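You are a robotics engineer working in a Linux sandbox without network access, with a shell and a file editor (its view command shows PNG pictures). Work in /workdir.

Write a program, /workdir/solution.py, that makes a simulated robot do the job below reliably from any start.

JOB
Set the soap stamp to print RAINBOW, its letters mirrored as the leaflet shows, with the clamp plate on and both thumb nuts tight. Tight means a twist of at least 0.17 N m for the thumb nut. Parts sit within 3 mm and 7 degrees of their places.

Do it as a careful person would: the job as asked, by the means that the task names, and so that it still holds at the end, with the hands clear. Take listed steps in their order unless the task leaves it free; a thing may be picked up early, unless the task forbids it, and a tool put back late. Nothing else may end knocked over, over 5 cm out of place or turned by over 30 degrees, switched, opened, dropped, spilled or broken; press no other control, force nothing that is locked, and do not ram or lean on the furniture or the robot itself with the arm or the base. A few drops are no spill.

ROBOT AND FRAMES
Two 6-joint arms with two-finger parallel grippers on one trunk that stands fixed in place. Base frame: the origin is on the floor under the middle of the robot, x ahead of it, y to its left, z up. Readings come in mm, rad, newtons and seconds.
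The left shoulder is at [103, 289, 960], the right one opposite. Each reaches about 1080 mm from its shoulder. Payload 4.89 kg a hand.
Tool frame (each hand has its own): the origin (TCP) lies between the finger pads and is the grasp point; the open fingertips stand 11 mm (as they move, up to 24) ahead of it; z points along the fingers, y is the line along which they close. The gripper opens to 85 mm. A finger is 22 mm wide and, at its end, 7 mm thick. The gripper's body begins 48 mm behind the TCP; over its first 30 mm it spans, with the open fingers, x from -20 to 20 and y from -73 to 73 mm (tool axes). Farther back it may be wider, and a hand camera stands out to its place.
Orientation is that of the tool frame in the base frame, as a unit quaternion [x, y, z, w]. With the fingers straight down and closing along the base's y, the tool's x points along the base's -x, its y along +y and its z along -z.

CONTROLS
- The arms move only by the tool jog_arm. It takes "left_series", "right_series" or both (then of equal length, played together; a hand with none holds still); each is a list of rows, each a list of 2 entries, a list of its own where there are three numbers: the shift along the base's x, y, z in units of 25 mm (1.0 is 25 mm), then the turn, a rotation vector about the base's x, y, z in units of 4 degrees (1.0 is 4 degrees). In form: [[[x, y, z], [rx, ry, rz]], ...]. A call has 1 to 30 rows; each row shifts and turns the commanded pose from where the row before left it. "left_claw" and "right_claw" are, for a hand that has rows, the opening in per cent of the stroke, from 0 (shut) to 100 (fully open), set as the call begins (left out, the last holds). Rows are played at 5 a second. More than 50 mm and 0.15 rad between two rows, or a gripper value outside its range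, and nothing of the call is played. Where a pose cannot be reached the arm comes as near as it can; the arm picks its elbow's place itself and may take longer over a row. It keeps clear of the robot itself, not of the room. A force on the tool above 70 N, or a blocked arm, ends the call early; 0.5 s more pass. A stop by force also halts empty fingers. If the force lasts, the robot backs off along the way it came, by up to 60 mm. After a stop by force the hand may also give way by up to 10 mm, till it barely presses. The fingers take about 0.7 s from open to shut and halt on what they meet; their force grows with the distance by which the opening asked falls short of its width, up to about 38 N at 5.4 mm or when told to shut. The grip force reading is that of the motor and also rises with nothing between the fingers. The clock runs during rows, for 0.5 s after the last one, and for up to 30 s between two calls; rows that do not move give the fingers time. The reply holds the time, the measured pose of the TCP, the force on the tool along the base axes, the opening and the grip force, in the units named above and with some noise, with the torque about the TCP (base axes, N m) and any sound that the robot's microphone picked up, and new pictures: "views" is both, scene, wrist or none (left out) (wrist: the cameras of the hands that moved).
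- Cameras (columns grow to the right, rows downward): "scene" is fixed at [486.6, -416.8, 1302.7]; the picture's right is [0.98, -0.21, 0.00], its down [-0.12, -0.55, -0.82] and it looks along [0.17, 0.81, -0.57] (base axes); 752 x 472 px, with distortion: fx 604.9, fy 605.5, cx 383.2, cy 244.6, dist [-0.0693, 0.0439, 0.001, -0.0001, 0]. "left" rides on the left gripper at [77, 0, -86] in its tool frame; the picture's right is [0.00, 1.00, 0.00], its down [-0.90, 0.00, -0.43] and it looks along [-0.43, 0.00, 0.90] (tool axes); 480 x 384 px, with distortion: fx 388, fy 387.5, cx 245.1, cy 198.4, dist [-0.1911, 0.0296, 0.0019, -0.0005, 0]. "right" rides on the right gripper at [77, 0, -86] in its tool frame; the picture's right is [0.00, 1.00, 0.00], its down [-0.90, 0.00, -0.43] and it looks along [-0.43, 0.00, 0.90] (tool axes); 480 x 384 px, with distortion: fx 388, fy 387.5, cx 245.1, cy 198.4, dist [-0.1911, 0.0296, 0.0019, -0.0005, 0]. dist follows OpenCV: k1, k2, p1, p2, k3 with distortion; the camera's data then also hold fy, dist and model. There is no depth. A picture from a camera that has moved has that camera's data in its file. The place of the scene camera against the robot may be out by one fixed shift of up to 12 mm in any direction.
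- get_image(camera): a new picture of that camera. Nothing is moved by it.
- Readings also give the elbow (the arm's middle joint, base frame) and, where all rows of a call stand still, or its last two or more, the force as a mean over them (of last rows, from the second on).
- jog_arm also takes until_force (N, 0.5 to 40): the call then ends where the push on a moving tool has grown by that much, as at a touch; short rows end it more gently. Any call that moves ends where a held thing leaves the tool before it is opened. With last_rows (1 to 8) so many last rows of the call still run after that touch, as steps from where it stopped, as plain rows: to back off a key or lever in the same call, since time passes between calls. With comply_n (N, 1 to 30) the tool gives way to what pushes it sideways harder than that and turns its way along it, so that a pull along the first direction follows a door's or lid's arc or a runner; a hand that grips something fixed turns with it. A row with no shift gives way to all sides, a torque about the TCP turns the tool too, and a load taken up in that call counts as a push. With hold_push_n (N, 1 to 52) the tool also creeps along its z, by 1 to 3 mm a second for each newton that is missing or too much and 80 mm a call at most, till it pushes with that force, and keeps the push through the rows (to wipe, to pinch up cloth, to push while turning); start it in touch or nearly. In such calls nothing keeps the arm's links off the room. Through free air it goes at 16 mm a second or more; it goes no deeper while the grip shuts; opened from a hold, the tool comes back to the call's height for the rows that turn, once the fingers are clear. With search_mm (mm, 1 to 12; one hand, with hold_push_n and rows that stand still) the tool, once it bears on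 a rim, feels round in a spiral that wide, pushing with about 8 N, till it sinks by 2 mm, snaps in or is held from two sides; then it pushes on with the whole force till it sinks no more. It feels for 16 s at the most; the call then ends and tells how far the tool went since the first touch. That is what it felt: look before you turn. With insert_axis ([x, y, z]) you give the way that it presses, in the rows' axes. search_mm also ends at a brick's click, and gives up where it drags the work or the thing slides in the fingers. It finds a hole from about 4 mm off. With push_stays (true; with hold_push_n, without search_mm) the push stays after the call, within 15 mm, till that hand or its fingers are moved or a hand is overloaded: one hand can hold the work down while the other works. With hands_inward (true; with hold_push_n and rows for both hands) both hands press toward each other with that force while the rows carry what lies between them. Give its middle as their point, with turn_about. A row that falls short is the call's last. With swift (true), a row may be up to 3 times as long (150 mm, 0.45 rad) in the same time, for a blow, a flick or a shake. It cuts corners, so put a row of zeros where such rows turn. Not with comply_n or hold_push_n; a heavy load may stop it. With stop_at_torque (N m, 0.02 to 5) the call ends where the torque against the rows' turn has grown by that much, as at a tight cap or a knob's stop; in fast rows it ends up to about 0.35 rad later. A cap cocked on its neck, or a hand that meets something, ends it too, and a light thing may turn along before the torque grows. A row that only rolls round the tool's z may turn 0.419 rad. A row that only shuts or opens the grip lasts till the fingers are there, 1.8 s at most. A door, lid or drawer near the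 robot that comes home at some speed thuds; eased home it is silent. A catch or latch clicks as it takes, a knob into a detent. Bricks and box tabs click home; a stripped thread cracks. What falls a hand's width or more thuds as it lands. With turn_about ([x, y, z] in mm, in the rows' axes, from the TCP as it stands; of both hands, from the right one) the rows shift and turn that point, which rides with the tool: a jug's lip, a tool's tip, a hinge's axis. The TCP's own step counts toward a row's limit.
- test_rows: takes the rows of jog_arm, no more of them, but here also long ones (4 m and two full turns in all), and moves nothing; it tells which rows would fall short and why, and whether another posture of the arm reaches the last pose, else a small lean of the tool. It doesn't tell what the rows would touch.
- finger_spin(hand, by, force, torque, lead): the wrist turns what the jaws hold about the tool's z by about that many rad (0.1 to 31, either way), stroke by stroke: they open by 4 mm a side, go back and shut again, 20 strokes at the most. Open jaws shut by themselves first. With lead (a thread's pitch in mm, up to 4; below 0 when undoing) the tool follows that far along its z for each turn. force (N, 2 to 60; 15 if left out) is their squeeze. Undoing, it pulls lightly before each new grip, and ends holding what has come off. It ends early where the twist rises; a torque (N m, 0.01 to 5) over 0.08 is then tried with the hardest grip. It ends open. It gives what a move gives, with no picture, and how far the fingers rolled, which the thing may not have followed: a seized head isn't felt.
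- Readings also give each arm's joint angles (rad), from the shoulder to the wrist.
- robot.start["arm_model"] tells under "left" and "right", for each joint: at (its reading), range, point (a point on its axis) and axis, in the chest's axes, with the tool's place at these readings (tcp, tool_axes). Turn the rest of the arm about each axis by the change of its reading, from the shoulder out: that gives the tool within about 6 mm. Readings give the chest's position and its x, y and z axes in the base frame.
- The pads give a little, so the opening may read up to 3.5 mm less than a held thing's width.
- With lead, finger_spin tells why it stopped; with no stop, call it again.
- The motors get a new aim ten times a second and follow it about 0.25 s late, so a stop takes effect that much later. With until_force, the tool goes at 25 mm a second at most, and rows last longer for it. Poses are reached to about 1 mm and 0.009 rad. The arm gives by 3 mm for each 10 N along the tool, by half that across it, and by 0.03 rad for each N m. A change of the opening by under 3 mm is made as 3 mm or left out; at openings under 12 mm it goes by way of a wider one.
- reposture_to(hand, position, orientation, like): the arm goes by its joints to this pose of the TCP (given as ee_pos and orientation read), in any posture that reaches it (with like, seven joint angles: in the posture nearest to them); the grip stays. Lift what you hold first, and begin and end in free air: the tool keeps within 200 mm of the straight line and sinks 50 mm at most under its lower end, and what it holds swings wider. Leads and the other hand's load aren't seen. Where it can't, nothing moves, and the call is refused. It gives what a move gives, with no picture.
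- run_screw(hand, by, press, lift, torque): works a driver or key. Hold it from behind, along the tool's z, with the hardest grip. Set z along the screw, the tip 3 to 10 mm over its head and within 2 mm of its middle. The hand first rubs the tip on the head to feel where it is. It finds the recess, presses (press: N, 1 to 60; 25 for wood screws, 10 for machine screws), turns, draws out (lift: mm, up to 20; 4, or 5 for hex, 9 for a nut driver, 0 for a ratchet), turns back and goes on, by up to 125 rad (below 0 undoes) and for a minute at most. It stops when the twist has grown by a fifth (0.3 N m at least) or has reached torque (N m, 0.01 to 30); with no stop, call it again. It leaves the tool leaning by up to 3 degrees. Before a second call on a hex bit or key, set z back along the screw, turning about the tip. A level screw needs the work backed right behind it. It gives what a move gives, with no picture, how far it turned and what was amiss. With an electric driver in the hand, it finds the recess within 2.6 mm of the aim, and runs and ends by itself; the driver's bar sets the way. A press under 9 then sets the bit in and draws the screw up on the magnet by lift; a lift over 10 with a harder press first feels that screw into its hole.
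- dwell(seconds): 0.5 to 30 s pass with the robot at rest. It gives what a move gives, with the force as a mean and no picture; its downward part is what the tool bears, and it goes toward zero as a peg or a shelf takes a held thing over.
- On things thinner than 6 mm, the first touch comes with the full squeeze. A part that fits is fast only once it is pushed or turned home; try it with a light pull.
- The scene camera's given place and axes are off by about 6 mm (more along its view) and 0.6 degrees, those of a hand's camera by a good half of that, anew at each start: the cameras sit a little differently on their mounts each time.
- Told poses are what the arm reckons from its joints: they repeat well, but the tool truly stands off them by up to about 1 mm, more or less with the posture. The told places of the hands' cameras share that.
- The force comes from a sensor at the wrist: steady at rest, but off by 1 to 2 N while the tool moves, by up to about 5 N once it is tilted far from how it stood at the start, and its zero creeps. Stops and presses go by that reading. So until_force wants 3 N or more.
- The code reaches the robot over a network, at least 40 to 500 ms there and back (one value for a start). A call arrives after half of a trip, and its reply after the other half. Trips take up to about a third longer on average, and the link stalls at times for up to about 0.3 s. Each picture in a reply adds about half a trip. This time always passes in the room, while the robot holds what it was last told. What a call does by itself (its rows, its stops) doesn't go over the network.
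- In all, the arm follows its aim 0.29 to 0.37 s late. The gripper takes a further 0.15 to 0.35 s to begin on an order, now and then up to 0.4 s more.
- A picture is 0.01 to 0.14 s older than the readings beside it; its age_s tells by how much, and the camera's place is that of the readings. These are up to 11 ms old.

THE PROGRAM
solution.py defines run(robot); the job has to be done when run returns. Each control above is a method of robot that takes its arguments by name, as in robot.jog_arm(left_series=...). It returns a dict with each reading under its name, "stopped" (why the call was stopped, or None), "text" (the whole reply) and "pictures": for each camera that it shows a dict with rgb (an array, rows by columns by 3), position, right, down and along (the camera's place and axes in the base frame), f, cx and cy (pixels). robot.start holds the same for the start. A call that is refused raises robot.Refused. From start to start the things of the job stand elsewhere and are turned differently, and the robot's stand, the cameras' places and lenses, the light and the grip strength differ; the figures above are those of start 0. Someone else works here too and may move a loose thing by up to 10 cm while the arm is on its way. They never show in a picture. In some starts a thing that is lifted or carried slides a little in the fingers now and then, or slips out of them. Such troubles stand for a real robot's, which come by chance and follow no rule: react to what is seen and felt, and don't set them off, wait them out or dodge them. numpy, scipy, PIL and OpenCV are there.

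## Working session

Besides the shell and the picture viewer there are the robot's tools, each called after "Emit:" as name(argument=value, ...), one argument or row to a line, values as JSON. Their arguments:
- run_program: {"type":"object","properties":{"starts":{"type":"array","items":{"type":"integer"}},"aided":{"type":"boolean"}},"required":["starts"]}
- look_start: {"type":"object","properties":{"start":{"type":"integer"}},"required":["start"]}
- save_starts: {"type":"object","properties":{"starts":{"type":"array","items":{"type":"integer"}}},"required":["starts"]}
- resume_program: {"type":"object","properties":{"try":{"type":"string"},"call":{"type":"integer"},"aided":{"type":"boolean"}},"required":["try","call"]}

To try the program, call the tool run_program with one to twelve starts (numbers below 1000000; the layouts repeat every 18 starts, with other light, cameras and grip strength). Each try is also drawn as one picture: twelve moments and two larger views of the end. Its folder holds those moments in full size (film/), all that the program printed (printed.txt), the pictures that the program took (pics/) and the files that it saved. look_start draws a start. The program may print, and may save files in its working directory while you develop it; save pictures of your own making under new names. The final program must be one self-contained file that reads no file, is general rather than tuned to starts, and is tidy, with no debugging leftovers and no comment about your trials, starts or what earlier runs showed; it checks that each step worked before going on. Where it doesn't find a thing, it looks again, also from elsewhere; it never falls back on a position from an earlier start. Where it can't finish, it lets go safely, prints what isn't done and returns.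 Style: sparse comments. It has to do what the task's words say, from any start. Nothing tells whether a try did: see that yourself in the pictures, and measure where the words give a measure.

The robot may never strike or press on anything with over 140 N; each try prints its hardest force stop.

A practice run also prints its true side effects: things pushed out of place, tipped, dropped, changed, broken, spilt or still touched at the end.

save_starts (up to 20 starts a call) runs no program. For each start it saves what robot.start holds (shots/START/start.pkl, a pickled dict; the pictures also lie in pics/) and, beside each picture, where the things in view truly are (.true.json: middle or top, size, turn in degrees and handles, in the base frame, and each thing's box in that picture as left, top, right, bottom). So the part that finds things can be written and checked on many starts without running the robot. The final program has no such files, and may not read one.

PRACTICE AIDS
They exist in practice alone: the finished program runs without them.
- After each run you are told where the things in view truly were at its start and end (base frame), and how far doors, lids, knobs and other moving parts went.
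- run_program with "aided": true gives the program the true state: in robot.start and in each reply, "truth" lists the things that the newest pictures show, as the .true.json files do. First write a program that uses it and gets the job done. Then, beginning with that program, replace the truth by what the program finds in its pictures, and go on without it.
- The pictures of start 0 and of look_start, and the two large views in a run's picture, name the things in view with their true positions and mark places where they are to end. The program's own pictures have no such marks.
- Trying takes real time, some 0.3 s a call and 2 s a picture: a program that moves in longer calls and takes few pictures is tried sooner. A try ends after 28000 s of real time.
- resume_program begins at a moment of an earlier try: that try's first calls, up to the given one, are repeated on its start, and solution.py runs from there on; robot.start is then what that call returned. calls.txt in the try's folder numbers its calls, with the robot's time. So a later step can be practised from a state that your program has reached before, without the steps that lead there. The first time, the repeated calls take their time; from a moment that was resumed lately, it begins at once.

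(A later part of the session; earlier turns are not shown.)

```bash
cd /workdir && cat src/i_job.py
```

```text
# The job

PARKED = np.array([380.0, -380.0, 1080.0])
PLANNING_SECONDS = 90
STEPS = [f"letter {name}" for name in ROW] + ["clamp plate", "first thumb nut", "second thumb nut"]
SWEEP = [(90, 130, 40), (90, 300, 0), (90, 470, -40), (270, 470, -40), (270, 300, 0), (270, 130, 40)]


class Job:
    def __init__(self, robot):
        self.arm, self.scene = Arm(robot), Scene()
        self.room = self.scene.room
        self.planner = Planner(self.arm, self.room, self.scene.things)
        self.held = self.grasp = self.grip = self.first_grip = None
        self.barred, self.plan_until = [], 0

    @property
    def row_end(self):
        return sum(WIDTH.get(t.name, 0) for t in self.scene.mounted) - POCKET_END

    # Moving and looking

    def load(self):
        """The held thing, in a list, at its present pose."""
        if self.held is None:
            return []
        self.held.pose = self.arm.pose @ self.grip
        return [self.held]

    def go(self, tool, opening=None, picture=False):
        load = apply(self.grip, self.held.shape.hull) if self.held else None
        poses = self.planner.route(tool, self.arm.opening if opening is None else opening, load)
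        self.arm.follow(poses, opening, picture)
        self.check_grip()
        if not close(self.arm.pose, tool, 8, 5):
            self.barred.append(tool @ inv(HOVER))
            raise Trouble("the arm fell short of a pose")

    def rise(self, height):
        self.arm.follow(self.arm.between(self.arm.pose, shift(z=height) @ self.arm.pose, 15))
        self.check_grip()

    def picture(self, tool, opening=None):
        self.go(tool, opening, picture=True)
        return self.arm.view()

    def look(self, tool, opening=None):
        view = self.picture(tool, opening)
        self.scene.observe(view, self.load())
        return view

    def look_at(self, target, span, heading):
        return self.look(self.planner.viewpoint(target, span, heading), 85)

    def sweep(self):
        return [((self.room.front + x, self.room.left - y, self.room.top), heading) for x, y, heading in SWEEP]

    def survey(self):
        """Moves the right arm out of the way and looks over the whole table."""
        try:
            self.room.glance(self.arm.view())
        except Trouble:
            self.arm.follow(self.arm.between(self.arm.pose, shift(40, 0, 20) @ self.arm.pose))
            raise
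        self.arm.call("jog_arm", right_series=[row((PARKED - self.arm.reading["right_ee_pos"]) / 16)] * 16)
        stations = [self.planner.viewpoint(target, 310, heading) for target, heading in self.sweep()]
        self.scene.learn([self.picture(tool, 85) for tool in stations])
        dbg("room", {k: round(float(v), 2) for k, v in self.room.__dict__.items()}, calibrate.dbg) #DBG
        dbg([(t.name, *place(t.pose)[:2].round().astype(int).tolist(), round(yaw(t.pose))) for t in self.scene.things]) #DBG

    def search(self, name, spot, span=260):
        target = np.r_[spot[:2], self.room.top + 10]
        stations = [self.planner.viewpoint(target, span, heading, 10) for heading in (-110, 0, 110)]
        self.scene.hunt(name, [self.picture(tool, 85) for tool in stations])

    def find(self, name):
        """The thing of that name. If it isn't known, it is looked for, first where it was and then all over."""
        scene = self.scene
        for thing in [t for t in scene.things if t.stray and t.misses]:
            scene.forget(thing)
            self.search(thing.name, thing.middle)
        doubted = [t.middle for t in scene.things if t.name == name and t.misses]
        last = doubted[-1] if doubted else scene.last_seen.get(name, place(self.planner.hub()))
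        spots = [last] + sorted((spot for spot, _ in self.sweep()), key=lambda spot: norm(spot - last))
        tried = []
        while not scene.candidate(name):
            glimpses = [spot for spot in scene.glimpses if all(norm((spot - other)[:2]) > 30 for other in tried)]
            if not glimpses + spots:
                raise GiveUp(f"the {title(name)} was not found")
            tried.append(glimpses[-1] if glimpses else spots.pop(0))
            self.search(name, tried[-1], 240 if glimpses else 290)
        scene.glimpses.clear()
        return scene.candidate(name)

    # Taking and setting down

    def check_grip(self):
        if self.held and abs(self.arm.opening - self.grasp.width) > 3.5:
            raise Trouble(f"the {title(self.held.name)} slipped")

    def reachable(self, thing, pose, grasp, margin=0):
        tool = pose @ grasp.tool
        return not any(close(tool, T, 8, 20) for T in self.barred) and all(
            self.planner.clearance(T, grasp.opening, skip=[thing]) >= margin
            for T in (tool, tool @ HOVER, LIFT @ tool, tool @ shift(z=-15), tool @ shift(z=-30)))

    def direct_grasp(self, thing, pose, goal):
        """A grasp that is free at the pose and at the goal, with the least turning of the hand."""
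        heading = self.arm.split(self.arm.pose)[0]
        options = fitting_grasps(thing.name, pose)
        if thing.name not in ("holder", "plate"):
            options.sort(key=lambda g: abs(self.arm.split(pose @ g.tool)[0] - heading))
        return next((g for g in options if self.reachable(thing, pose, g) and self.room_at(thing, goal, g)), None)

    def room_at(self, thing, goal, grasp):
        skip = [thing] + ([self.scene.holder] + self.scene.mounted if goal[2, 3] > self.room.top + 5 else [])
        tool = self.goal_for(thing, goal, grasp) @ grasp.tool
        return all(self.planner.free(T, grasp.opening, skip=skip) for T in (tool, LIFT @ tool))

    def goal_for(self, thing, goal, grasp):
        if thing.name == "nut":
            return shift(*place(goal)) @ turn(z=-yaw(grasp.tool @ DOWN))
        return goal

    def moves(self, thing, pose, stance, spots):
        """Ways to take the thing from a pose and to put it down in a stance: the grasp and the new pose."""
        footprints = self.planner.footprints([thing])
        groups = takewhile(lambda _: process_time() < self.plan_until, moving_grasps(thing.name, pose, stance))
        grasps = (next((g for g in group if self.reachable(thing, pose, g)), None) for group in groups)
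        for grasp in islice(filter(None, grasps), 16):
            closed, heading = grasp.closed(), heading_between(stance, pose)
            raised = shift(z=max(0, 1.3 - closed.lowest(stance)))
            for spot, swing in product(spots, (0, 30, -30, 60, -60, 90, -90, 135, -135, 180)):
                new = spot @ turn(z=heading + swing) @ stance
                if self.planner.vacant(thing, new, footprints) and self.reachable(thing, raised @ new, closed):
                    yield grasp, new

    def regrasp(self, thing, pose, good, spots, extra):
        """The first of 1 + extra moves that end with the thing upright in a good pose."""
        for stance in stances(thing.name)[:None if extra else 1]:
            for grasp, new in islice(self.moves(thing, pose, stance, spots), 10 if extra else 100):
                if self.regrasp(thing, new, good, spots, extra - 1) if extra else good(new):
                    return grasp, new
        return None

    def plan(self, thing, goal):
        """A grasp, and where to put the thing down first if it can't go straight to the goal."""
        for swing in () if thing.stray else (0, 180) if thing.name in ("O", "N", "I", "plate") else (0,):
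            grasp = self.direct_grasp(thing, thing.pose @ turn(z=swing), goal)
            if grasp:
                thing.pose = thing.pose @ turn(z=swing)
                return grasp, None
        if not any(self.room_at(thing, goal, grasp) for grasp in fitting_grasps(thing.name, goal)):
            self.make_room(thing, goal)
            raise Trouble(f"the hand had no room at the place for the {title(thing.name)}")
        spots, self.plan_until = self.planner.spots(thing), process_time() + PLANNING_SECONDS
        for extra in range(3):
            move = self.regrasp(thing, thing.pose, lambda pose: self.direct_grasp(thing, pose, goal), spots, extra)
            if move:
                return move
        if not self.lift_out(thing, spots):
            self.slide_out(thing)
        thing.misses = 1
        raise Trouble(f"the {title(thing.name)} lay out of reach of a good grasp")

    def make_room(self, thing, goal):
        """Takes away a block or a nut that lies in the hand's way at the goal."""
        near = [t for t in self.scene.things if t.name in (*WIDTH, "nut") and t is not thing
                and t not in self.scene.mounted and distance(t.pose, goal) < 70]
        if near:
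            other = min(near, key=lambda t: distance(t.pose, goal))
            self.lift_out(other, self.planner.spots(other))

    def lift_out(self, thing, spots):
        """Pinches a thing any way round and puts it down where there is more room. Tells whether it could."""
        footprints = self.planner.footprints([thing])
        height = apply(thing.pose, thing.shape.hull)[:, 2].min()
        for grasp in islice((g for g in pinches(thing) if self.reachable(thing, thing.pose, g)), 20):
            for spot in spots:
                new = spot @ shift(*-thing.middle[:2], -height) @ thing.pose
                if (distance(new, thing.pose) > 30 and self.planner.vacant(thing, new, footprints)
                        and self.reachable(thing, new, grasp)):
                    self.scene.refit(thing, self.look(thing.pose @ grasp.tool @ HOVER, grasp.opening))
                    thing.stray = True
                    self.take(thing, grasp)
                    self.set_down(new)
                    return True
        return False

    def slide_out(self, thing):
        """Presses on a thing with the shut fingertips and slides it to where it is easier to take."""
        riders = self.scene.mounted if thing.name == "holder" else [
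            t for t in self.scene.things if (t.name, thing.name) == ("rest", "plate") and distance(t.pose, thing.pose) < 30]
        height = apply(thing.pose, thing.shape.hull)[:, 2].max() - self.room.top
        drop = max(0, height - 14) * UP / 2 * (thing.shape.radius < 50)
        for way, tool in product(self.planner.ways_out(thing, riders), presses(thing)):
            path = [LIFT, np.eye(4), shift(*way / 2), shift(*way - drop), shift(*way) @ LIFT]
            if all(self.planner.free(T @ tool, 0, skip=[thing]) for T in path):
                dbg("slide", thing.name, way, place(tool), self.arm.split(tool)) #DBG
                self.go(LIFT @ tool, 0)
                if self.arm.feel([shift(z=-12) @ tool], 4, 3):
                    force = 10 if thing.name == "holder" else 5
                    self.arm.jog([STILL] * 3 + [row(way / 16)] * 16, hold_push_n=force, insert_axis=[0, 0, -1])
                    self.scene.put(thing, shift(*way) @ thing.pose)
                    thing.stray = thing.name != "holder"
                return self.rise(LIFT[2, 3])

    def fetch(self, name, goal):
        """Takes up the thing in a grasp that suits its goal, setting it down on the way if need be."""
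        for _ in range(10):
            thing = self.find(name)
            grasp, spot = self.plan(thing, goal)
            planned = copy(thing)
            view = self.look(thing.pose @ grasp.tool @ HOVER, grasp.opening)
            if thing.misses or thing.name != planned.name:
                continue
            if thing.seen_in is not view:
                self.scene.refit(thing, view)
            if close(planned.pose, thing.pose, 10, 15) and self.reachable(thing, thing.pose, grasp, -1.5):
                self.take(thing, grasp)
                if spot is None:
                    return
                self.set_down(spot)
        raise Trouble(f"no good grasp of the {title(name)}")

    def take(self, thing, grasp):
        tool = thing.pose @ grasp.tool
        dbg("take", thing.name, thing.middle, round(yaw(thing.pose)), round(tilt(thing.pose)), "heading, lean", self.arm.split(tool), grasp.width, grasp.opening, "t", self.arm.reading["time_s"]) #DBG
        touched = self.arm.feel([tool @ shift(z=-45), tool], 7, 5)
        if not touched:
            self.arm.set_opening(0)
        if grasp.rough and self.arm.opening > 4:
            grasp.width = self.arm.opening
        if abs(self.arm.opening - grasp.width) > 3.5 or touched:
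            if self.arm.opening > 4:
                self.barred.append(tool)
            self.arm.set_opening(grasp.opening)
            thing.misses = 1
            raise Trouble(f"the fingers missed the {title(thing.name)}")
        self.scene.things.remove(thing)
        self.held, self.grasp = thing, grasp
        self.grip = grasp.squared(inv(self.arm.pose) @ thing.pose)
        before = self.grip #DBG
        self.load()
        level = turn(z=yaw(self.arm.pose @ turn(z=-90)) + 90)
        fit(thing, [self.arm.view()], self.scene.things, (1.5,) + (FIXED,) * 5, level, (3, 2, 1.5))
        self.grip = self.first_grip = inv(self.arm.pose) @ thing.pose
        dbg("  first", place(self.grip) - place(before), support(self.arm.view(), thing, self.scene.things)) #DBG
        self.rise(LIFT[2, 3])

    def measure_grip(self, view):
        self.held.pose = self.arm.pose @ self.first_grip
        share = fit_held(self.held, view, self.scene.things)
        grip = inv(self.arm.pose) @ self.held.pose
        dbg("  grip", self.held.name, share, support(view, self.held, self.scene.things)[1], glyph_match(view, self.held), place(grip) - place(self.first_grip), rotvec(grip @ inv(self.first_grip))[1]) #DBG
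        if share > 0.38:
            self.grip = grip

    def release(self):
        thing = self.load()[0]
        self.arm.set_opening(self.grasp.opening - 2)
        self.held = None
        self.scene.put(thing, thing.pose)
        return thing

    def set_down(self, pose):
        self.measure_grip(self.look(LIFT @ pose @ inv(self.grip)))
        if not self.planner.vacant(self.held, pose, self.planner.footprints(self.scene.mounted), 4):
            raise Trouble(f"the place for the {title(self.held.name)} is taken")
        tool = pose @ inv(self.grip)
        touched = self.arm.feel([shift(z=45) @ tool, shift(z=5) @ tool], 6, 5) or self.arm.lower(12)
        self.measure_grip(self.arm.view())
        error = self.load()[0].middle - apply(pose, self.held.shape.centre)
        dbg("  down", touched, error, round(tilt(pose)), self.arm.split(tool)) #DBG
        if not touched or error[2] > 15:
            raise Trouble(f"the {title(self.held.name)} did not come to rest on the table")
        thing = self.release()
        self.scene.put(thing, shift(*error[:2]) @ pose)
        thing.number = next(NUMBERS)
        if thing.stray or abs(error[2]) > 4:
            thing.stray, thing.misses = True, 1
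        self.arm.follow(self.arm.between(self.arm.pose, self.arm.pose @ HOVER, 15))

    # The holder

    def holder(self):
        """The holder, moved first if the arm has no room over it."""
        holder = self.find("holder")
        if self.planner.workable(holder.pose):
            return holder
        self.overview()
        grasps = [g for g in fitting_grasps("holder", holder.pose) if self.reachable(holder, holder.pose, g)]
        if not grasps:
            self.slide_out(holder)
            holder.misses = 1
            raise Trouble("the holder lay out of reach of a good grasp")
        for site, parts in islice(self.planner.sites(holder, [holder] + self.scene.mounted), 40):
            for part in parts:
                self.lift_out(part, self.planner.spots(part, site))
                self.find(part.name)
            for grasp in grasps:
                if self.reachable(holder, holder.pose, grasp) and self.reachable(holder, site, grasp):
                    dbg("move holder", place(site), yaw(site)) #DBG
                    self.scene.refit(holder, self.look(holder.pose @ grasp.tool @ HOVER, grasp.opening))
                    self.take(holder, grasp)
                    self.set_down(site)
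                    self.overview()
                    return holder
            if parts:
                break
        raise Trouble("there is no room for the arm over the holder")

    # The steps

    def height(self):
        """Of the held thing over the holder's underside."""
        return (inv(self.scene.holder.pose) @ self.load()[0].pose)[2, 3]

    def over(self, seat, height, x=0, y=0):
        """The tool's pose that has the held thing over its seat, which is a pose in the holder's frame."""
        return self.scene.holder.pose @ shift(x, y, height - seat[2, 3]) @ seat @ inv(self.grip)

    def aim(self, seat, height, side=0):
        """Looks at the held thing and the holder from above the seat."""
        view = self.picture(self.over(seat, height, y=side))
        self.measure_grip(view)
        self.scene.refit(self.scene.holder, view, self.load())

    def sink(self, seat, clear, play, offsets, weights, tolerance, tilts=(-0.5, 0, 0.5)):
        """Lowers the held thing from a clear height onto its seat, trying the offsets in turn where it is held up."""
        holder = self.scene.holder
        weights = np.diag(weights) @ holder.pose[:2, :2].T
        for x, y in offsets:
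            if self.arm.feel([self.over(seat, clear + 1, x, y)], 5, 3):
                self.rise(7)
            view = self.arm.view()
            self.measure_grip(view)
            if self.held.name != "plate":
                self.scene.refit(holder, view, self.load())
            self.arm.settle(self.over(seat, clear, x, y), place(self.grip), weights, tolerance, tilts)
            before = place(inv(holder.pose @ seat) @ self.load()[0].pose) #DBG
            touched = self.arm.lower(self.height() - seat[2, 3] + 7)
            dbg("  sink", (x, y), before, touched, place(inv(holder.pose @ seat) @ self.load()[0].pose), self.arm.force @ holder.pose[:3, :3]) #DBG
            if self.height() > seat[2, 3] + play:
                self.measure_grip(self.arm.view())
            if touched and self.height() < seat[2, 3] + play:
                return
            self.rise(max(3, round(clear - self.height())))
        raise Trouble(f"the {title(self.held.name)} did not go in")

    def mount(self, part, seat):
        self.scene.put(part, self.scene.holder.pose @ seat)
        self.scene.mounted.append(part)
        view = self.picture(LIFT @ self.arm.pose)
        self.scene.refit(self.scene.holder, view)
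        self.confirm(part, view)

    def overview(self, swing=0):
        """A view of the whole holder, in which it is measured afresh."""
        holder = self.scene.holder
        view = self.look_at(holder.middle + 20 * UP, 220, yaw(holder.pose) + 90 + swing)
        self.scene.realign([view])
        self.scene.refit(holder, view)
        return view

    def in_place(self, part, view):
        """Whether a mounted part shows on its seat, in this view or in a further one."""
        for heading in (0, -60, 60):
            if self.scene.shows(part, view):
                return True
            view = self.overview(heading)
        return self.scene.shows(part, view)

    def confirm(self, part, view):
        if not self.in_place(part, view):
            self.scene.mounted.remove(part)
            part.stray, part.misses = True, 1
            raise Trouble(f"the {title(part.name)} is not on its seat")

    def set_letter(self, name):
        holder, width = self.holder(), WIDTH[name]
        gap = min(3, (POCKET_END - self.row_end - width) / 2)
        seat = shift(self.row_end + gap + width / 2, 0, POCKET_FLOOR)
        self.fetch(name, holder.pose @ seat)
        self.aim(seat, 58)
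        offsets = [(0, 0), (0, 0.6), (0, -0.6), (1.2, 0), (-1.2, 0), (0, 1.2), (0, -1.2)]
        self.sink(seat, RIM + 2.5, 3.5, offsets, (0.3, 1), 0.25)
        if name != ROW[-1]:
            self.close_up(gap)
            seat = shift(-gap) @ seat
        self.mount(self.release(), seat)

    def close_up(self, gap):
        """Slides the held letter along the pocket till it meets the row."""
        along = self.scene.holder.pose[:3, 0]
        self.arm.jog([row(UP - along * max(0, round(gap - 2)))] + [STILL] * 3)
        limit = min(self.arm.force @ along + 1.3, 4)
        for _ in range(6):
            self.arm.jog([row(-along)] + [STILL] * 3)
            dbg("  slide", place(inv(self.scene.holder.pose) @ self.load()[0].pose) - (self.row_end + WIDTH[self.held.name] / 2, 0, 12), self.arm.force @ self.scene.holder.pose[:3, :3]) #DBG
            if self.arm.force @ along > limit:
                return

    def set_plate(self):
        holder, seat = self.holder(), shift(z=RIM)
        self.fetch("plate", holder.pose @ seat)
        self.aim(seat, 66, 55 * np.sign((inv(holder.pose) @ self.load()[0].pose)[1, 3]))
        self.go(self.over(seat, 62))
        self.sink(seat, 51, 3, [(0, 0), (0, 0.7), (0, -0.7), (0.9, 0), (-0.9, 0)], (1, 1), 0.45, (0,))
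        self.mount(self.release(), seat)

    def set_nut(self, stud):
        holder = self.holder()
        self.fetch("nut", holder.pose @ shift(stud, 0, PLATE_TOP))
        seat = inv(holder.pose) @ self.goal_for(self.held, holder.pose @ shift(stud, 0, NUT_START), self.grasp)
        self.aim(seat, 58)
        self.sink(seat, STUD_TOP + 3, 1.8, [(0, 0), (1, 0), (-1, 0), (0, 1), (0, -1), (2, 0), (-2, 0)], (1, 1), 0.4)
        nut = self.release()
        self.arm.settle(holder.pose @ seat @ self.grasp.tool, (0, 0, 16), np.eye(2), 0.5, (0,))
        # The last twist asked for is smaller, for fingers that slip before they reach the first.
        if self.arm.spin(1, (0.3, 0.3, 0.3, 0.23)) > THREAD_TURN:
            return self.mount(nut, shift(stud, 0, PLATE_TOP))
        self.arm.spin(-1, (0.6,) * 4)
        nut.stray, nut.misses = True, 1
        if "still held" in (self.arm.reading["stopped"] or ""):
            self.scene.things.remove(nut)
            self.held = nut
            self.arm.set_opening(0)
        raise Trouble("the nut did not tighten")

    def set_next(self):
        done = len(self.scene.mounted)
        if done < len(ROW):
            self.set_letter(ROW[done])
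        elif done == len(ROW):
            self.set_plate()
        else:
            self.set_nut(-STUD if done == len(ROW) + 1 else STUD)
        self.scene.recalibrate()

    def restore(self, name):
        """Stands a spare letter up again where it was, if a falling thing has hit it."""
        home = self.scene.homes[name]
        self.look_at(place(home), 230, 0)
        thing = self.find(name)
        if thing.stray or not close(thing.pose, home, 35, 22):
            self.fetch(name, home)
            self.set_down(home)

    def attempt(self, step, *arguments):
        for failures in range(10):
            checkpoint(self) #DBG
            try:
                if failures:
                    self.recover()
                return step(*arguments)
            except Trouble as trouble:
                print(f"{trouble}; trying again")
                dbg("TROUBLE", trouble, place(self.arm.pose), self.arm.opening) #DBG
        raise GiveUp("one step kept going wrong")

    def assemble(self):
        while len(self.scene.mounted) < len(STEPS):
            self.attempt(self.set_next)
        for name in self.scene.homes:
            self.attempt(self.restore, name)
        self.attempt(self.inspect)

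    def inspect(self):
        """A last look at all parts, which also takes the hand clear."""
        view = self.overview()
        doubtful = [step for step, part in zip(STEPS, self.scene.mounted) if not self.in_place(part, view)]
        print("not seen in place at the end: " + ", ".join(doubtful) if doubtful else "the stamp is set to RAINBOW")

    def recover(self):
        """Gets the hand free and empty, and finds out where a thing has gone that fell."""
        way = place(self.arm.came_from) - place(self.arm.pose)
        spot = place(self.arm.pose) + way * min(0.5, 55 / max(norm(way), 1))
        self.arm.jog([STILL] * 3)
        thing = self.held
        if thing and self.arm.opening < 4:
            self.held, self.scene.last_seen[thing.name] = None, spot
            self.scene.homes = {**{t.name: t.pose for t in self.scene.loose if t.name in SPARES}, **self.scene.homes}
        elif thing:
            self.grasp.width = self.arm.opening
        self.rise(max(3, self.room.top + 85 - self.arm.pose[2, 3]))
        if self.held:
            self.put_away()
        elif thing:
            self.search(thing.name, spot)
        if self.scene.holder and not self.scene.holder.misses:
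            self.review()

    def review(self):
        """Checks the end of the row: the last letter may have been knocked out, or the next have fallen into place."""
        scene, view = self.scene, self.overview()
        if 0 < len(scene.mounted) <= len(ROW):
            self.confirm(scene.mounted[-1], view)
        for name in ROW[len(scene.mounted):][:1]:
            part = Thing(name, scene.holder.pose @ shift(self.row_end + WIDTH[name] / 2 + 1, 0, POCKET_FLOOR))
            if scene.shows(part, view, 0.54):
                doubles = [t for t in scene.things if t.name == name or (t.stray and t.contains(part.middle))]
                scene.things[:] = [t for t in scene.things if t not in doubles] + [part]
                scene.mounted.append(part)

    def let_go(self):
        """Leaves the hand empty and above everything, if need be by lowering its load where it is."""
        if self.arm.opening < 4:
            self.held = None
        with suppress(Trouble, GiveUp):
            if self.held:
                self.put_away()
        with suppress(Trouble):
            if self.held:
                self.arm.lower(self.arm.pose[2, 3] - self.room.top, step=4)
                self.release()
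        with suppress(Trouble):
            self.rise(max(3, self.room.top + 140 - self.arm.pose[2, 3]))

    def put_away(self):
        thing, footprints = self.load()[0], self.planner.footprints(self.scene.mounted)
        grasp = copy(self.grasp)
        grasp.tool = inv(self.grip)
        stances_by_fit = sorted(stances(thing.name), key=lambda stance: slope(stance @ grasp.tool))
        for stance, spot, swing in product(stances_by_fit, self.planner.spots(thing), (0, 45, -45, 90, -90)):
            pose = spot @ turn(z=heading_between(stance, thing.pose) + swing) @ stance
            if self.planner.vacant(thing, pose, footprints) and self.reachable(thing, pose, grasp, -3):
                thing.stray = True
                return self.set_down(pose)
        raise GiveUp(f"there is no place to put the {title(thing.name)}")


def run(robot):
    job = Job(robot)
    try:
        job.attempt(job.survey)
        job.assemble()
    except Exception as reason:
        __import__("traceback").print_exc() #DBG
        job.let_go()
        missing = STEPS[len(job.scene.mounted):] or ["tidying up and the last look"]
        print(f"{reason}; not done: {', '.join(missing)}")
```

```bash
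cd /workdir && cat src/f_planner.py src/h_grasps.py
```

```text
# Planning

CAMERA = np.array([77.0, 0.0, -86.0])
LEANS = [(0.0, 0.0)] + [(size * np.cos(a), size * np.sin(a)) for size in (12, 24) for a in np.arange(8) * np.pi / 4]


@lru_cache(None)
def hand_corners(opening):
    return corners(hand_boxes(opening))


class Planner:
    """Keeps the hand, its load and the wrist clear of the room and of the known things."""

    def __init__(self, arm, room, things):
        self.arm, self.room, self.things = arm, room, things

    def clearance(self, tool, opening, load=None, skip=()):
        """Room to spare at a pose, negative where it is too tight. load: points of a held thing in the tool frame."""
        wrist, slack = self.arm.wrist(tool)
        opening = int(round(opening))
        points = apply(tool, hand_corners(opening))
        gap = min(slack, self.room.gap(wrist) - 58, self.room.gap(points) - 0.5)
        if gap < -30:
            return gap
        if load is not None:
            points = np.vstack([points, apply(tool, load)])
            gap = min(gap, self.room.gap(points[-len(load):]) + 1)
        low, high = points.min(0) - 10, points.max(0) + 10
        back = inv(tool)
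        for thing in self.things:
            hull = apply(thing.pose, thing.shape.hull)
            if thing in skip or (hull.min(0) > high).any() or (hull.max(0) < low).any():
                continue
            gap = min(gap, box_gap(apply(back, hull), hand_boxes(opening)).min() - 2,
                      box_gap(apply(inv(thing.pose), points), thing.shape.boxes).min() - 2)
        return gap

    def free(self, tool, opening, load=None, skip=()):
        return self.clearance(tool, opening, load, skip) >= 0

    def cells(self):
        points = grid(shift(self.room.front + 190, self.room.left - 300, self.room.top), 160, 260, 10).reshape(-1, 3)
        return points[self.room.holds(points, 45)]

    def spots(self, thing, avoid=None):
        """Roomy places on the table over which the hand can turn, the nearest first. avoid: a site for the holder."""
        points = self.cells()
        if avoid is not None:
            points = points[box_gap(apply(inv(avoid), points), SHAPES["holder"].boxes) > 35]
        space = self.footprints([thing]).query(points[:, :2])[0]
        lack = np.maximum(0, thing.shape.radius + (50 if thing.stray else 25) - space)
        found = []
        for point in points[np.argsort(norm(points - thing.middle) + 6 * lack)]:
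            if len(found) < 10 and all(norm(point - place(T)) > 25 for T in found) and all(
                    self.clearance(shift(*point + 100 * UP) @ attitude(heading), 40) > 8 for heading in (-90, 0, 90)):
                found.append(shift(*point))
        return found

    def footprints(self, skip):
        return cKDTree(np.vstack([apply(t.pose, t.shape.hull)[:, :2] for t in self.things if t not in skip]))

    def vacant(self, thing, pose, footprints, margin=12):
        hull = apply(pose, thing.shape.hull)
        return self.room.holds(hull, 10).all() and footprints.query(hull[:, :2])[0].min() > margin

    def workable(self, pose, margin=0):
        """Whether the hand can stand upright over the whole of a holder at that pose, and turn over the studs."""
        return all(self.clearance(pose @ shift(x, 0, z) @ attitude(heading - yaw(pose)), 36, skip=self.things) > margin
                   for x, z, heading in product((-STUD, STUD), (54, 110), (0, 90, -90, 140, -140)))

    def sites(self, holder, skip):
        """Workable poses for the holder, each with the parts that have to be taken from there; the easiest first."""
        others = [t for t in self.things if t not in skip]
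        points = np.vstack([apply(t.pose, t.shape.hull) for t in others])
        owners = np.repeat(others, [len(t.shape.hull) for t in others])
        outline, options = corners(holder.shape.boxes[:1]), []
        for cell, angle in product(self.cells(), range(-88, 90, 8)):
            pose = shift(*cell) @ turn(z=yaw(holder.pose) + angle)
            if self.room.holds(apply(pose, outline), 10).all():
                there = set(owners[(abs(apply(inv(pose), points)[:, :2]) < (120, 38)).all(1)])
                if all(t.name in (*ROW, "nut") for t in there):
                    options.append((distance(pose, holder.pose) + abs(angle) / 2 + 200 * len(there), pose, there))
        options.sort(key=lambda option: option[0])
        return ((pose, there) for _, pose, there in options if self.workable(pose, 4))

    def ways_out(self, thing, riders):
        """Short level shifts that free a thing or bring it into reach without running it into another; best first."""
        footprints, hull = self.footprints([thing] + riders), apply(thing.pose, thing.shape.hull)

        def space(way):
            return min(footprints.query((hull + way)[:, :2])[0].min(), self.room.inset(hull + way).min() / 2, 25)

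        def ease(way):
            return min(0, self.clearance(shift(*thing.middle + way + 40 * UP) @ DOWN, 40, skip=self.things))

        options, now = [], space(0)
        for length, angle in product((20, 32, 44), range(0, 360, 15)):
            way = length * turn(z=angle)[:3, 0]
            spaces = [space(t * way) for t in np.linspace(0.2, 1, 5)]
            gain = spaces[-1] - now + ease(way) - ease(0)
            if min(spaces) > min(3, now - 1) and gain > 3:
                options.append((gain + np.mean(spaces), way))
        return [way for _, way in sorted(options, key=lambda option: -option[0])[:8]]

    def hub(self, heading=0.0):
        return shift(self.room.front + 90, self.room.left - 340, self.room.top + 150) @ attitude(heading)

    def route(self, goal, opening, load=None):
        """Poses that lead from where the hand is to the goal: straight, over a higher way, or by the table's middle."""
        start = self.arm.pose
        ways = [[]]
        for height in (100, 150):
            ways.append([shift(z=max(0, self.room.top + height - T[2, 3])) @ T for T in (start, goal)])
        headings = [self.arm.split(T)[0] for T in (start, goal)]
        ways += [[ways[1][0], self.hub(headings[0]), self.hub(headings[1]), ways[1][1]],
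                 [self.hub(headings[0]), self.hub(headings[1])]]
        least = min(0, self.clearance(start, opening, load) - 1)
        for way in ways:
            stops = [start] + way + [goal]
            legs = [(A, B) for A, B in zip(stops, stops[1:]) if abs(A - B).max() > 1e-6] or [(start, goal)]
            if all(self.clearance(T, opening, load) >= least for A, B in legs for T in self.arm.between(A, B, 10, 5)):
                return [T for A, B in legs for T in self.arm.between(A, B)]
        raise Trouble("no free way for the hand")

    def viewpoint(self, target, span, heading, slant=0):
        """A free pose near the wished attitude whose camera sees the target from that distance."""
        sight = CAMERA + span * np.array([-np.sin(np.radians(20)), 0, np.cos(np.radians(20))])
        options = sorted(product(range(-180, 180, 30), LEANS), key=lambda o: abs(o[0]) / 4 + norm(o[1]))
        for swing, lean in options:
            T = shift(*target) @ attitude(heading + swing, lean) @ turn(y=-slant) @ shift(*-sight)
            if self.clearance(T, 85) > 5:
                return T
        raise Trouble("no free place to look from")


# Grasps

HOVER = shift(z=-60)
LIFT = shift(z=56)


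class Grasp:
    """The pads close on a width along the y axis of a frame that is fixed in the thing.

    The tool leans about that axis and is canted off it. The frame's origin lies side mm from the pads' middle
    and depth mm from their end. tool is the tool's pose in the thing's frame. A rough grasp has no sure width.
    """

    rough = False

    def __init__(self, frame, width, lean=0, side=0, depth=8, spare=12, cant=(0, 0)):
        self.frame, self.width, self.opening = frame, width, round(width + spare)
        slant = turn(x=cant[0]) @ turn(y=lean) @ turn(z=cant[1])
        self.tool = frame @ slant @ DOWN @ shift(side, 0, depth - fingertip(width))

    def squared(self, grip):
        """The pads draw the thing to their middle and turn it till its faces lie flat on them."""
        frame = grip @ self.frame
        twist = np.degrees(np.cross(frame[:3, 1], (0, 1, 0)))
        return nudge(shift(*place(frame)), np.r_[0, -frame[1, 3], 0, twist]) @ grip

    def closed(self):
        """This grasp as it is once the fingers have shut."""
        grasp = copy(self)
        grasp.tool = inv(self.squared(inv(self.tool)))
        return grasp

    def lowest(self, pose):
        return apply(pose @ self.tool, corners(finger_boxes(self.width)[:2]))[:, 2].min()

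    def fits(self, shape):
        """Whether the fingers pass the thing and meet nothing of it but the faces meant."""
        return all(box_gap(apply(inv(tool), shape.points), finger_boxes(opening)).min() > 1.5
                   for tool, opening in ((self.tool, self.opening), (self.closed().tool, self.width + 4)))


def slope(tool):
    return 180 - tilt(tool)


def fitting_grasps(name, pose):
    """The grasps with which a thing can go straight to its place, best first."""
    if name in WIDTH:
        # The fingers keep off the side that faces the letters set before.
        return [Grasp(shift(max(0, 12.5 - WIDTH[name] / 2), 0, 22) @ turn(z=heading), 18) for heading in (0, 180)]
    if name == "nut":
        return [Grasp(shift(z=12) @ turn(z=heading - yaw(pose)), 25) for heading in range(0, 360, 30)]
    # The holder is too heavy to be lifted far from its middle.
    width, margin, places = (40, 1.5, (0, 20, -20, 40, -40)) if name == "plate" else (48, 3, (0, 12, -12))
    options = product(places, (0, 180), (0, 10, -10, 20, -20, 30, -30))
    grasps = []
    for x, heading, lean in sorted(options, key=lambda o: abs(o[0]) + abs(o[2])):
        grasp = Grasp(shift(x, 0, 8) @ turn(z=heading), width, lean, lean / 6)
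        grasp.tool = shift(z=max(0, margin - grasp.lowest(np.eye(4)))) @ grasp.tool
        grasps.append(grasp)
    return grasps


def faces(name):
    """Pairs of faces that the pads can take: a frame between them, their distance, and how poor a hold they give."""
    if name in WIDTH:
        return [(shift(z=22), 18, 0), (shift(z=22) @ turn(z=90), WIDTH[name], 0), (shift(z=18) @ turn(x=90), 36, 30)]
    if name == "nut":
        return [(shift(z=9.5) @ turn(z=a), 25, 0) for a in range(0, 180, 30)] + [(shift(z=7) @ turn(x=90), 14, 30)]
    return ([(shift(x, 0, 4), 40, abs(x) / 2) for x in range(-90, 91, 15)]
            + [(shift(x, y, 4), 10, 25 + abs(x) / 2) for x in range(-40, 41, 20) for y in (-14.7, 14.7)])


def moving_grasps(name, pose, stance):
    """Grasps that take a thing from a pose to a stance on the table: groups of near variants, the best first."""
    groups = []
    for (frame, width, cost), heading, share, twist in product(faces(name), (0, 180), (0, 0.5, 1), (0, 22, -22)):
        frame = frame @ turn(z=heading)
        roll = -share * wrap(np.degrees(np.arctan2((pose @ frame)[2, 1], (pose @ frame)[2, 2])), 180)
        if (abs((stance @ frame)[2, 1]) > 0.15 or np.hypot(roll, twist) > 32 or (share and abs(roll) < 5)
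                or (twist and name not in WIDTH)):
            continue
        for lean in range(-180, 180, 9):
            steepest = max(slope(pose @ Grasp(frame, width, lean, cant=(roll, twist)).tool),
                           slope(stance @ Grasp(frame, width, lean).tool))
            if steepest < 57:
                groups.append((steepest + cost + 1.5 * abs(roll) + 3 * abs(twist), frame, width, lean, (roll, twist)))
    groups.sort(key=lambda group: group[0])
    # A flat thing that is turned over has to be let go a little above the table.
    for least, (_, frame, width, lean, cant) in product((1.3, -5) if name == "nut" else (1.3,), groups):
        variants = (Grasp(frame, width, lean, side, depth, spare, cant)
                    for spare, depth, side in product((12, 7), (8, 5, 2.5), (0, 5, -5, 9, -9)))
        yield (g for g in variants if g.closed().lowest(stance) > least and g.fits(SHAPES[name]))


def pinches(thing):
    """Rough grasps across a thing from all sides, those with the least lean first."""
    hull = apply(thing.pose, thing.shape.hull)
    for lean, spare, heading in product((0, 20, 35, 45, 55), (10, 5), range(0, 360, 10)):
        frame = shift(*thing.middle) @ turn(z=heading)
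        width = round(2 * abs((hull - thing.middle) @ frame[:3, 1]).max())
        if width + spare < 80:
            grasp = Grasp(inv(thing.pose) @ frame, width, lean, 0, 4, spare)
            raised = shift(z=max(0, hull[:, 2].min() + 1.5 - grasp.lowest(thing.pose)))
            grasp.tool, grasp.rough = inv(thing.pose) @ raised @ thing.pose @ grasp.tool, True
            yield grasp


def presses(thing):
    """Poses of the shut hand with its fingertips on an upper face of the thing, those with the least lean first."""
    axis = np.argmax(abs(thing.pose[2, :3]))
    tops = thing.shape.boxes.mean(1)
    tops[:, axis] = thing.shape.boxes[:, int(thing.pose[2, axis] > 0), axis]
    points = apply(thing.pose, tops[:4 if thing.name in ("plate", "nut") else 1])
    for lean, point, heading in product((0, 25, 45), points, range(0, 360, 30)):
        yield shift(*point) @ turn(z=heading) @ turn(y=lean) @ DOWN @ shift(9 * (lean > 0), 0, -fingertip(0))
```

```bash
cd /workdir && cat src/g_scene.py src/e_arm.py
```

```text
# What is known about the things

def title(name):
    return f"letter {name}" if name in WIDTH else name


def nearest_half_turn(pose, heading):
    """The pose of a thing that looks the same from both ends, taken the way round that is nearer to the heading."""
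    return pose @ turn(z=180) if abs(wrap(yaw(pose) - heading)) > 90 else pose


def heading_between(A, B):
    """The turn about the upright that brings the attitude A nearest to B."""
    T = B @ inv(A)
    return np.degrees(np.arctan2(T[1, 0] - T[0, 1], T[0, 0] + T[1, 1]))


class Scene:
    def __init__(self):
        self.room = Room()
        self.things, self.mounted, self.sightings = [], [], []
        self.holder, self.last_seen, self.glimpses, self.homes = None, {}, [], {}

    @property
    def loose(self):
        """The blocks and nuts that stand on the table."""
        return [t for t in self.things if t.name in (*WIDTH, "nut") and t not in self.mounted and not t.stray]

    def candidate(self, name):
        """The thing to take for that name. A fallen block can't be read, so it may be any letter."""
        free = [t for t in self.things if not t.misses and t not in self.mounted]
        options = [t for t in free if t.name == name] or [t for t in free if t.stray and {name, t.name} <= set(WIDTH)]
        return min(options, key=lambda t: (not t.stray, t.seen_from), default=None)

    def learn(self, views):
        """Measures the table, calibrates the camera and lists the things from a first round of views."""
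        for _ in range(2):
            self.room.measure(views)
            self.things.clear()
            self.sightings.clear()
            for view in views:
                self.observe(view, [])
            self.recalibrate()
        for name in ("holder", "plate"):
            self.locate(name, views)
        for thing in self.loose:
            if thing.misses or thing.seen_in and not in_sight(thing.seen_in, thing, self.things):
                self.things.remove(thing)

    def recalibrate(self):
        if len(self.sightings) > 12:
            top = calibrate(self.sightings)
            for thing in self.things:
                thing.pose = shift(z=top - self.room.top) @ thing.pose
            self.room.top = top

    def observe(self, view, held):
        """Brings the list of loose blocks and nuts up to date."""
        loose = self.loose
        fixed = [t for t in self.things if t not in loose and not t.misses] + held
        unseen = list(loose)
        for found in find_blocks(view, self.room, fixed) + find_nuts(view, self.room, fixed):
            if any(t.stray and norm(t.middle - found.middle) < 14 or t.contains(found.middle) for t in fixed):
                continue
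            thing = min((t for t in unseen if (t.name == "nut") == (found.name == "nut")),
                        key=lambda t: distance(t.pose, found.pose), default=None)
            if thing is None or distance(thing.pose, found.pose) > 14:
                thing = found
                self.things.append(thing)
            else:
                unseen.remove(thing)
            if found.seen_from < thing.seen_from + 40 or distance(thing.pose, found.pose) > 4:
                if found.name in SAME_BOTH_WAYS:
                    found.pose = nearest_half_turn(found.pose, yaw(thing.pose))
                thing.name, thing.pose, thing.seen_from = found.name, found.pose, found.seen_from
            thing.misses, thing.seen_in = 0, view
            self.sightings.append((thing.number, view.told, apply(inv(view.pose), found.middle),
                                   found.middle[2] - self.room.top))
        for thing in unseen:
            if in_sight(view, thing, self.things + held, 15):
                thing.misses += 1
                if thing.misses > 1:
                    self.forget(thing)

    def forget(self, thing):
        self.things.remove(thing)
        self.last_seen[thing.name] = thing.middle

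    def locate(self, name, views):
        """Looks for the holder or the plate anywhere in the views."""
        score, pose = find_bar(name, views, self.room, 12 if name == "holder" else 16)
        options = []
        for height in (0,) if name == "holder" else (REST_HEIGHT, 0):
            bar = Thing(name, shift(z=height) @ pose)
            share = best_fit(bar, views, [], around(bar.pose), reaches=(8, 6, 4, 2.5, 2, 1.5))
            options.append((share, height, bar.pose))
        share, height, pose = max(options, key=lambda option: option[0])
        dbg("locate", name, round(score, 2), round(share, 2), height, place(pose), round(yaw(pose), 1)) #DBG
        if score < 0.4 or share < 0.5:
            return
        self.admit(Thing(name, pose @ turn(z=180 * (yaw(pose) > 0))))
        if height:
            self.things.append(Thing("rest", shift(z=-height) @ pose))

    def admit(self, thing):
        """Lists a thing that has been found, in place of what was wrongly thought to be there."""
        for other in [t for t in self.things if t not in self.mounted and t.name not in ("holder", "rest")]:
            near = norm(other.middle - thing.middle) < 12 + 18 * other.misses
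            if other.name == thing.name == "plate" or (near and other in self.loose and thing.shape.radius < 50):
                self.forget(other)
        if thing.name == "holder":
            self.holder = self.holder or thing
            self.put(self.holder, nearest_half_turn(thing.pose, yaw(self.holder.pose)))
        else:
            self.put(thing, thing.pose)

    def hunt(self, name, views):
        """Looks in several views of one place for a thing that may lie any way up, and for what it has knocked over."""
        if name == "holder" and self.mounted:
            return self.recognise(views)
        for fixture in [t for t in self.things if t.name in ("holder", "rest") and not t.misses]:
            trial = Thing(fixture.name, fixture.pose)
            others = [t for t in self.things if t is not fixture]
            share = best_fit(trial, views, others, around(trial.pose), reaches=(8, 5, 3, 2, 1.5))
            if share > 0.5 and sum(support(view, trial, others)[1] for view in views) > 2 * len(fixture.shape.points):
                self.put(fixture, trial.pose)
        standing = self.loose
        found = self.stray(name, views)
        if found and (found.stray or name in ("holder", "plate")):
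            self.admit(found)
        for view in views:
            self.observe(view, [])
        knocked = [t.name for t in standing if t not in self.things]
        for other in knocked + [name] * (bool(knocked) and not found):
            self.admit_unread(self.stray(other, views))
        self.admit_unread(found)

    def admit_unread(self, thing):
        if thing and all(t.misses or norm(t.middle - thing.middle) > 8 for t in self.things):
            thing.stray = True
            self.admit(thing)

    def stray(self, name, views):
        """A thing of that shape that the views show and that is not known yet, if there is one."""
        others = [t for t in self.things if not t.misses]
        options = find_strays(name, views, self.room, others)
        scores, thing = max(options, key=lambda option: np.mean(option[0]))
        dbg("  stray", name, np.round(scores, 2), thing.middle, thing.pose[2, :3], [round(float(np.mean(o[0])), 2) for o in options]) #DBG
        # A nut on a stud shares many of its edges with the stamp.
        on_stud = self.holder and norm(abs(place(inv(self.holder.pose) @ thing.pose)[:2]) - (STUD, 0)) < 4
        if np.mean(scores) < (0.36 if name == "nut" and on_stud else 0.5):
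            scores, thing = max(options, key=lambda option: max(option[0]))
            self.glimpses += [thing.middle] * int(max(scores) > 0.55)
            return None
        thing.stray = True
        tops = [self.room.top] + [self.room.top + REST_HEIGHT] * (name == "plate")
        centre = shift(*thing.shape.centre)
        for top, (k, stance) in product(tops, enumerate(stances(name))):
            level = shift(*thing.middle[:2], top) @ turn(z=heading_between(stance, thing.pose)) @ stance
            if close(level @ centre, thing.pose @ centre, 2.2, 7):
                thing.pose, thing.stray = level, k > 0
                fit(thing, views, others, on_level(1, 3), reaches=(2.5, 2, 1.5))
                break
        return thing

    def put(self, thing, pose):
        """Notes where a thing is; what is mounted goes with the holder."""
        if thing is self.holder:
            for part in self.mounted:
                part.pose = pose @ inv(thing.pose) @ part.pose
        thing.pose, thing.misses = pose, 0
        if thing not in self.things:
            self.things.append(thing)

    def realign(self, views):
        """Shifts the holder and its parts by some mm to where they match best. Returns how well they do."""
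        holder = self.holder
        others = [t for t in self.things if t is not holder]
        for moves in (product((0, -3, 3, -6, 6, -9, 9), (0, -3, 3), [0]), product([0], (0, -2, 2), (0, -1.2, 1.2))):
            start, options = holder.pose, []
            for x, y, angle in moves:
                trial = Thing("holder", start @ shift(x, y) @ turn(z=angle))
                self.put(holder, trial.pose)
                fit(trial, views, others, on_level(1, 1.4))
                self.put(holder, trial.pose)
                pairs = list(product(views, [holder] + self.mounted))
                shares, counts = np.transpose([support(view, t, self.things) for view, t in pairs])
                letters = sum(glyph_match(view, t) for view, t in pairs) / len(ROW) / len(views)
                score = shares @ counts / (counts.sum() + 5) + letters - 0.003 * distance(start, holder.pose)
                options.append((score, holder.pose))
            score, pose = max(options, key=lambda option: option[0])
            self.put(holder, pose)
        return score

    def recognise(self, views):
        """Looks for the holder with the parts on it anywhere in the views."""
        holder, before, covered = self.holder, self.holder.pose, len(self.mounted) > len(ROW)
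        rough = find_bar("plate" if covered else "holder", views, self.room, PLATE_TOP if covered else 12)[1]
        self.put(holder, nearest_half_turn(rough, yaw(before)))
        known = list(self.things)
        self.things[:] = [holder] + self.mounted
        score = self.realign(views)
        dbg("  recognise", score, place(holder.pose), yaw(holder.pose)) #DBG
        if score > 0.5 + 0.4 * min(len(self.mounted) / len(ROW), 1):
            self.things += [t for t in known if not any(t is p or p.contains(t.middle) for p in self.things)]
        else:
            self.things[:] = known
            self.put(holder, before)
            holder.misses = 1

    def refit(self, thing, view, held=()):
        """Measures a thing again near its known place."""
        trial, others = Thing(thing.name, thing.pose), [t for t in self.things if t is not thing] + list(held)
        spread = on_level(1, 150 / thing.shape.radius)
        share = best_fit(trial, [view], others, [thing.pose], spread=spread)
        if thing.name in ("holder", "plate"):
            fit(trial, [view], others, spread, reaches=(4, 4), softness=0.8)
        dbg("  refit", thing.name, share, support(view, trial, others)[1], glyph_match(view, trial), place(inv(thing.pose) @ trial.pose)[:2], yaw(inv(thing.pose) @ trial.pose)) #DBG
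        if share < 0.38 or thing.name in WIDTH and not thing.stray and glyph_match(view, trial) < 0.35:
            thing.misses = 1
            raise Trouble(f"the {title(thing.name)} is not where it was")
        self.put(thing, trial.pose)

    def shows(self, part, view, least=0.5):
        """Whether a mounted part shows at its place. least: the score that a letter needs."""
        if part.name not in WIDTH:
            trial = Thing(part.name, part.pose)
            others = [t for t in self.things if t is not part]
            share = best_fit(trial, [view], others, [part.pose], spread=(0.5, 0.5, 1, FIXED, FIXED, 0.3))
            dbg("  shows", part.name, share, support(view, trial, others)[1], place(inv(part.pose) @ trial.pose)) #DBG
            return share > 0.4 and distance(trial.pose, part.pose) < 2.5
        for score, name, pose in read_glyph(view, part.pose @ shift(z=GLYPH_HEIGHT)):
            twist = wrap(yaw(inv(part.pose) @ pose), 180 if name in "NI" else 1 if name == "O" else 360)
            if name == part.name and score > least and abs(twist) <= 10:
                dbg("  shows", name, score, twist, place(inv(part.pose) @ pose)[:2]) #DBG
                return True
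        return False


# The arm

STILL = [[0.0, 0.0, 0.0], [0.0, 0.0, 0.0]]


def row(step, rotation=(0, 0, 0)):
    return [[float(s) / 25 for s in step], [float(r) / 4 for r in rotation]]


def attitude(heading, lean=(0, 0)):
    """The hand pointing down, turned to a heading and then leant by a rotation vector about x and y."""
    return turn(*lean) @ turn(z=heading) @ DOWN


class Arm:
    def __init__(self, robot):
        self.robot, self.reading = robot, robot.start
        self.came_from = self.pose
        model = robot.start["arm_model"]["left"]
        point = np.array(model["point"], float) + robot.start["chest position"]
        tcp = np.array(model["tcp"], float) + robot.start["chest position"]
        across, along = np.array(model["axis"][1]), np.array(model["tool_axes"][2])
        self.base = point[0]
        self.hand_length = (tcp - point[5]) @ along
        self.wrist_length = norm(tcp - self.hand_length * along - point[5])
        self.offset = (self.base - point[5]) @ across
        self.wrist_offset = (point[4] - point[5]) @ across
        self.reach = norm(np.cross(point[3] - point[1], across)) + norm(np.cross(point[4] - point[3], across))
        self.roll_limit = np.degrees(model["range"][6][1]) - 6

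    @property
    def pose(self):
        T = shift(*self.reading["left_ee_pos"])
        T[:3, :3] = Rotation.from_quat(self.reading["left_orientation"]).as_matrix()
        return T

    @property
    def opening(self):
        return float(self.reading["left_grip_width"])

    @property
    def force(self):
        return np.array(self.reading.get("left_mean force", self.reading["left_contact_force"]), float)

    def bearing(self, T):
        """The direction of the arm's plane."""
        x, y, _ = place(T) - self.hand_length * T[:3, 2] - self.base
        return np.arctan2(y, x) + np.arcsin(min(1, self.offset / np.hypot(x, y)))

    def wrist(self, T):
        """The middles of the wrist's joints, and the slack that is left to the arm's limits."""
        angle, along = self.bearing(T), T[:3, 2]
        across = np.array([-np.sin(angle), np.cos(angle), 0])
        link = np.cross(along, across)
        bend = norm(link)
        link /= max(bend, 1e-6)
        last = place(T) - self.hand_length * along
        middle = last - self.wrist_length * link
        first = middle + self.wrist_offset * across
        roll = np.degrees(np.arccos(np.clip(-T[:3, 0] @ link, -1, 1)))
        stretch = norm(first - self.base)
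        slack = min(self.reach - 12 - stretch, stretch - 230, self.roll_limit - roll, 100 * (bend - 0.45))
        return np.array([first, middle, last]), slack

    def split(self, T):
        """Heading and lean of a pose; the heading is counted so that the wrist never passes its stop."""
        axis = np.cross(-UP, T[:3, 2])
        lean = axis[:2] / max(norm(axis), 1e-9) * (180 - tilt(T))
        bearing = np.degrees(self.bearing(T))
        return bearing + wrap(yaw(inv(turn(*lean)) @ T @ DOWN) - bearing), lean

    def between(self, A, B, step=36.0, angle=7.5):
        """The poses of an even motion from A to B, without A."""
        (heading, lean), (heading_to, lean_to) = self.split(A), self.split(B)
        swing = np.hypot(heading_to - heading, norm(lean_to - lean))
        pieces = max(1, int(np.ceil(max(distance(A, B) / step, swing / angle))))
        return [shift(*(place(A) + t * (place(B) - place(A))))
                @ attitude(heading + t * (heading_to - heading), lean + t * (lean_to - lean))
                for t in np.arange(1, pieces + 1) / pieces]

    def jog(self, rows, opening=None, **options):
        if opening is not None:
            options["left_claw"] = float(np.clip(opening / 85 * 100, 0, 100))
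        return self.call("jog_arm", left_series=rows, **options)

    def call(self, control, **arguments):
        """Tells why the call was stopped, if it was."""
        try:
            self.came_from = self.pose
            self.reading = getattr(self.robot, control)(**arguments)
        except self.robot.Refused as refusal:
            raise Trouble(f"a move was refused: {refusal}")
        if "left the tool" in (self.reading["stopped"] or ""):
            raise Trouble("a part slipped out of the fingers")
        return self.reading["stopped"]

    def follow(self, poses, opening=None, picture=False):
        starts = [self.pose] + poses[:-1]
        rows = [row(place(B) - place(A), rotvec(B @ inv(A))) for A, B in zip(starts, poses)]
        rows += [STILL] * (2 if picture else 1)
        for first in range(0, len(rows), 30):
            views = "wrist" if picture and first + 30 >= len(rows) else "none"
            stopped = self.jog(rows[first:first + 30], opening if first == 0 else None, views=views)
            if stopped:
                raise Trouble(f"a move was stopped: {stopped}")

    def view(self):
        if "left" not in (self.reading.get("pictures") or {}):
            self.reading = {**self.reading, "pictures": self.robot.get_image(camera="left")["pictures"]}
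        return View(self.reading["pictures"]["left"], self.pose, self.opening)

    def feel(self, stops, force, step):
        """Moves through the poses in steps of that size till it touches something; tells whether it did."""
        poses = [self.pose]
        for T in stops:
            poses += self.between(poses[-1], T, step, 4)
        rows = [row(place(B) - place(A), rotvec(B @ inv(A))) for A, B in zip(poses, poses[1:])]
        return self.push(rows, force)

    def push(self, rows, force):
        for first in range(0, len(rows), 28):
            stopped = self.jog(rows[first:first + 28] + [STILL] * 2, until_force=force)
            if stopped and "as was asked" not in stopped:
                raise Trouble(f"a move was stopped: {stopped}")
            if stopped:
                return True
        return False

    def lower(self, depth, force=4.0, step=1.5):
        pieces = max(1, int(np.ceil(depth / step)))
        return self.push([row(-UP * round(depth) / pieces)] * pieces, force)

    def settle(self, goal, point, weights, tolerance, tilts=(-0.5, 0, 0.5)):
        """Brings a point of the tool frame to where the goal has it.

        The arm aims in whole mm and half degrees, so small tilts make up the rest, and each correction
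        ends with a short drop, which loads the joints as the way down will. weights: 2 x 2, on the level error.
        """
        target, unloaded = apply(goal, point), self.force
        if not close(self.pose, goal, 8, 4):
            self.feel([goal], 5, 3)
        for _ in range(5):
            now = self.pose
            error, twist = target - apply(now, point), rotvec(goal @ inv(now))
            there = norm(weights @ error[:2]) < tolerance and abs(error[2]) < 1
            if there and abs(twist[2]) < 0.4 and norm(twist) < 1.3 or norm(self.force - unloaded) > 4:
                return
            options = []
            for extra in product(tilts, tilts, [0]):
                rotation = np.round(2 * twist) / 2 + extra
                step = target - place(now) - apply(turn(*rotation), now[:3, :3] @ point)
                cost = norm(weights @ (step - np.round(step))[:2]) ** 2 + 0.05 * norm(rotation - twist) ** 2
                options.append((cost, np.round(step), rotation))
            _, step, rotation = min(options, key=lambda option: option[0])
            if self.jog([row(step + 3 * UP, rotation), STILL, row(-3 * UP), STILL]):
                raise Trouble(f"a move was stopped: {self.reading['stopped']}")

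    def set_opening(self, opening):
        self.jog([STILL], opening)
        if abs(self.opening - opening) > 2 and self.reading["left_gripper_force"] < 25:
            self.jog([STILL] * 3)

    def spin(self, sense, torques):
        """Screws a nut on (1) or off (-1). Returns the turn in rad after which the twist rose, or 0 if it didn't."""
        rolled = 0
        for torque in torques:
            stopped = self.call("finger_spin", hand="left", by=25 * sense, force=15, torque=torque, lead=sense)
            rolled += self.reading["fingers rolled"]
            dbg("  spin", stopped, rolled) #DBG
            if "torque asked" in (stopped or ""):
                return rolled
            if stopped and "slip" not in stopped:
                break
        return 0
```

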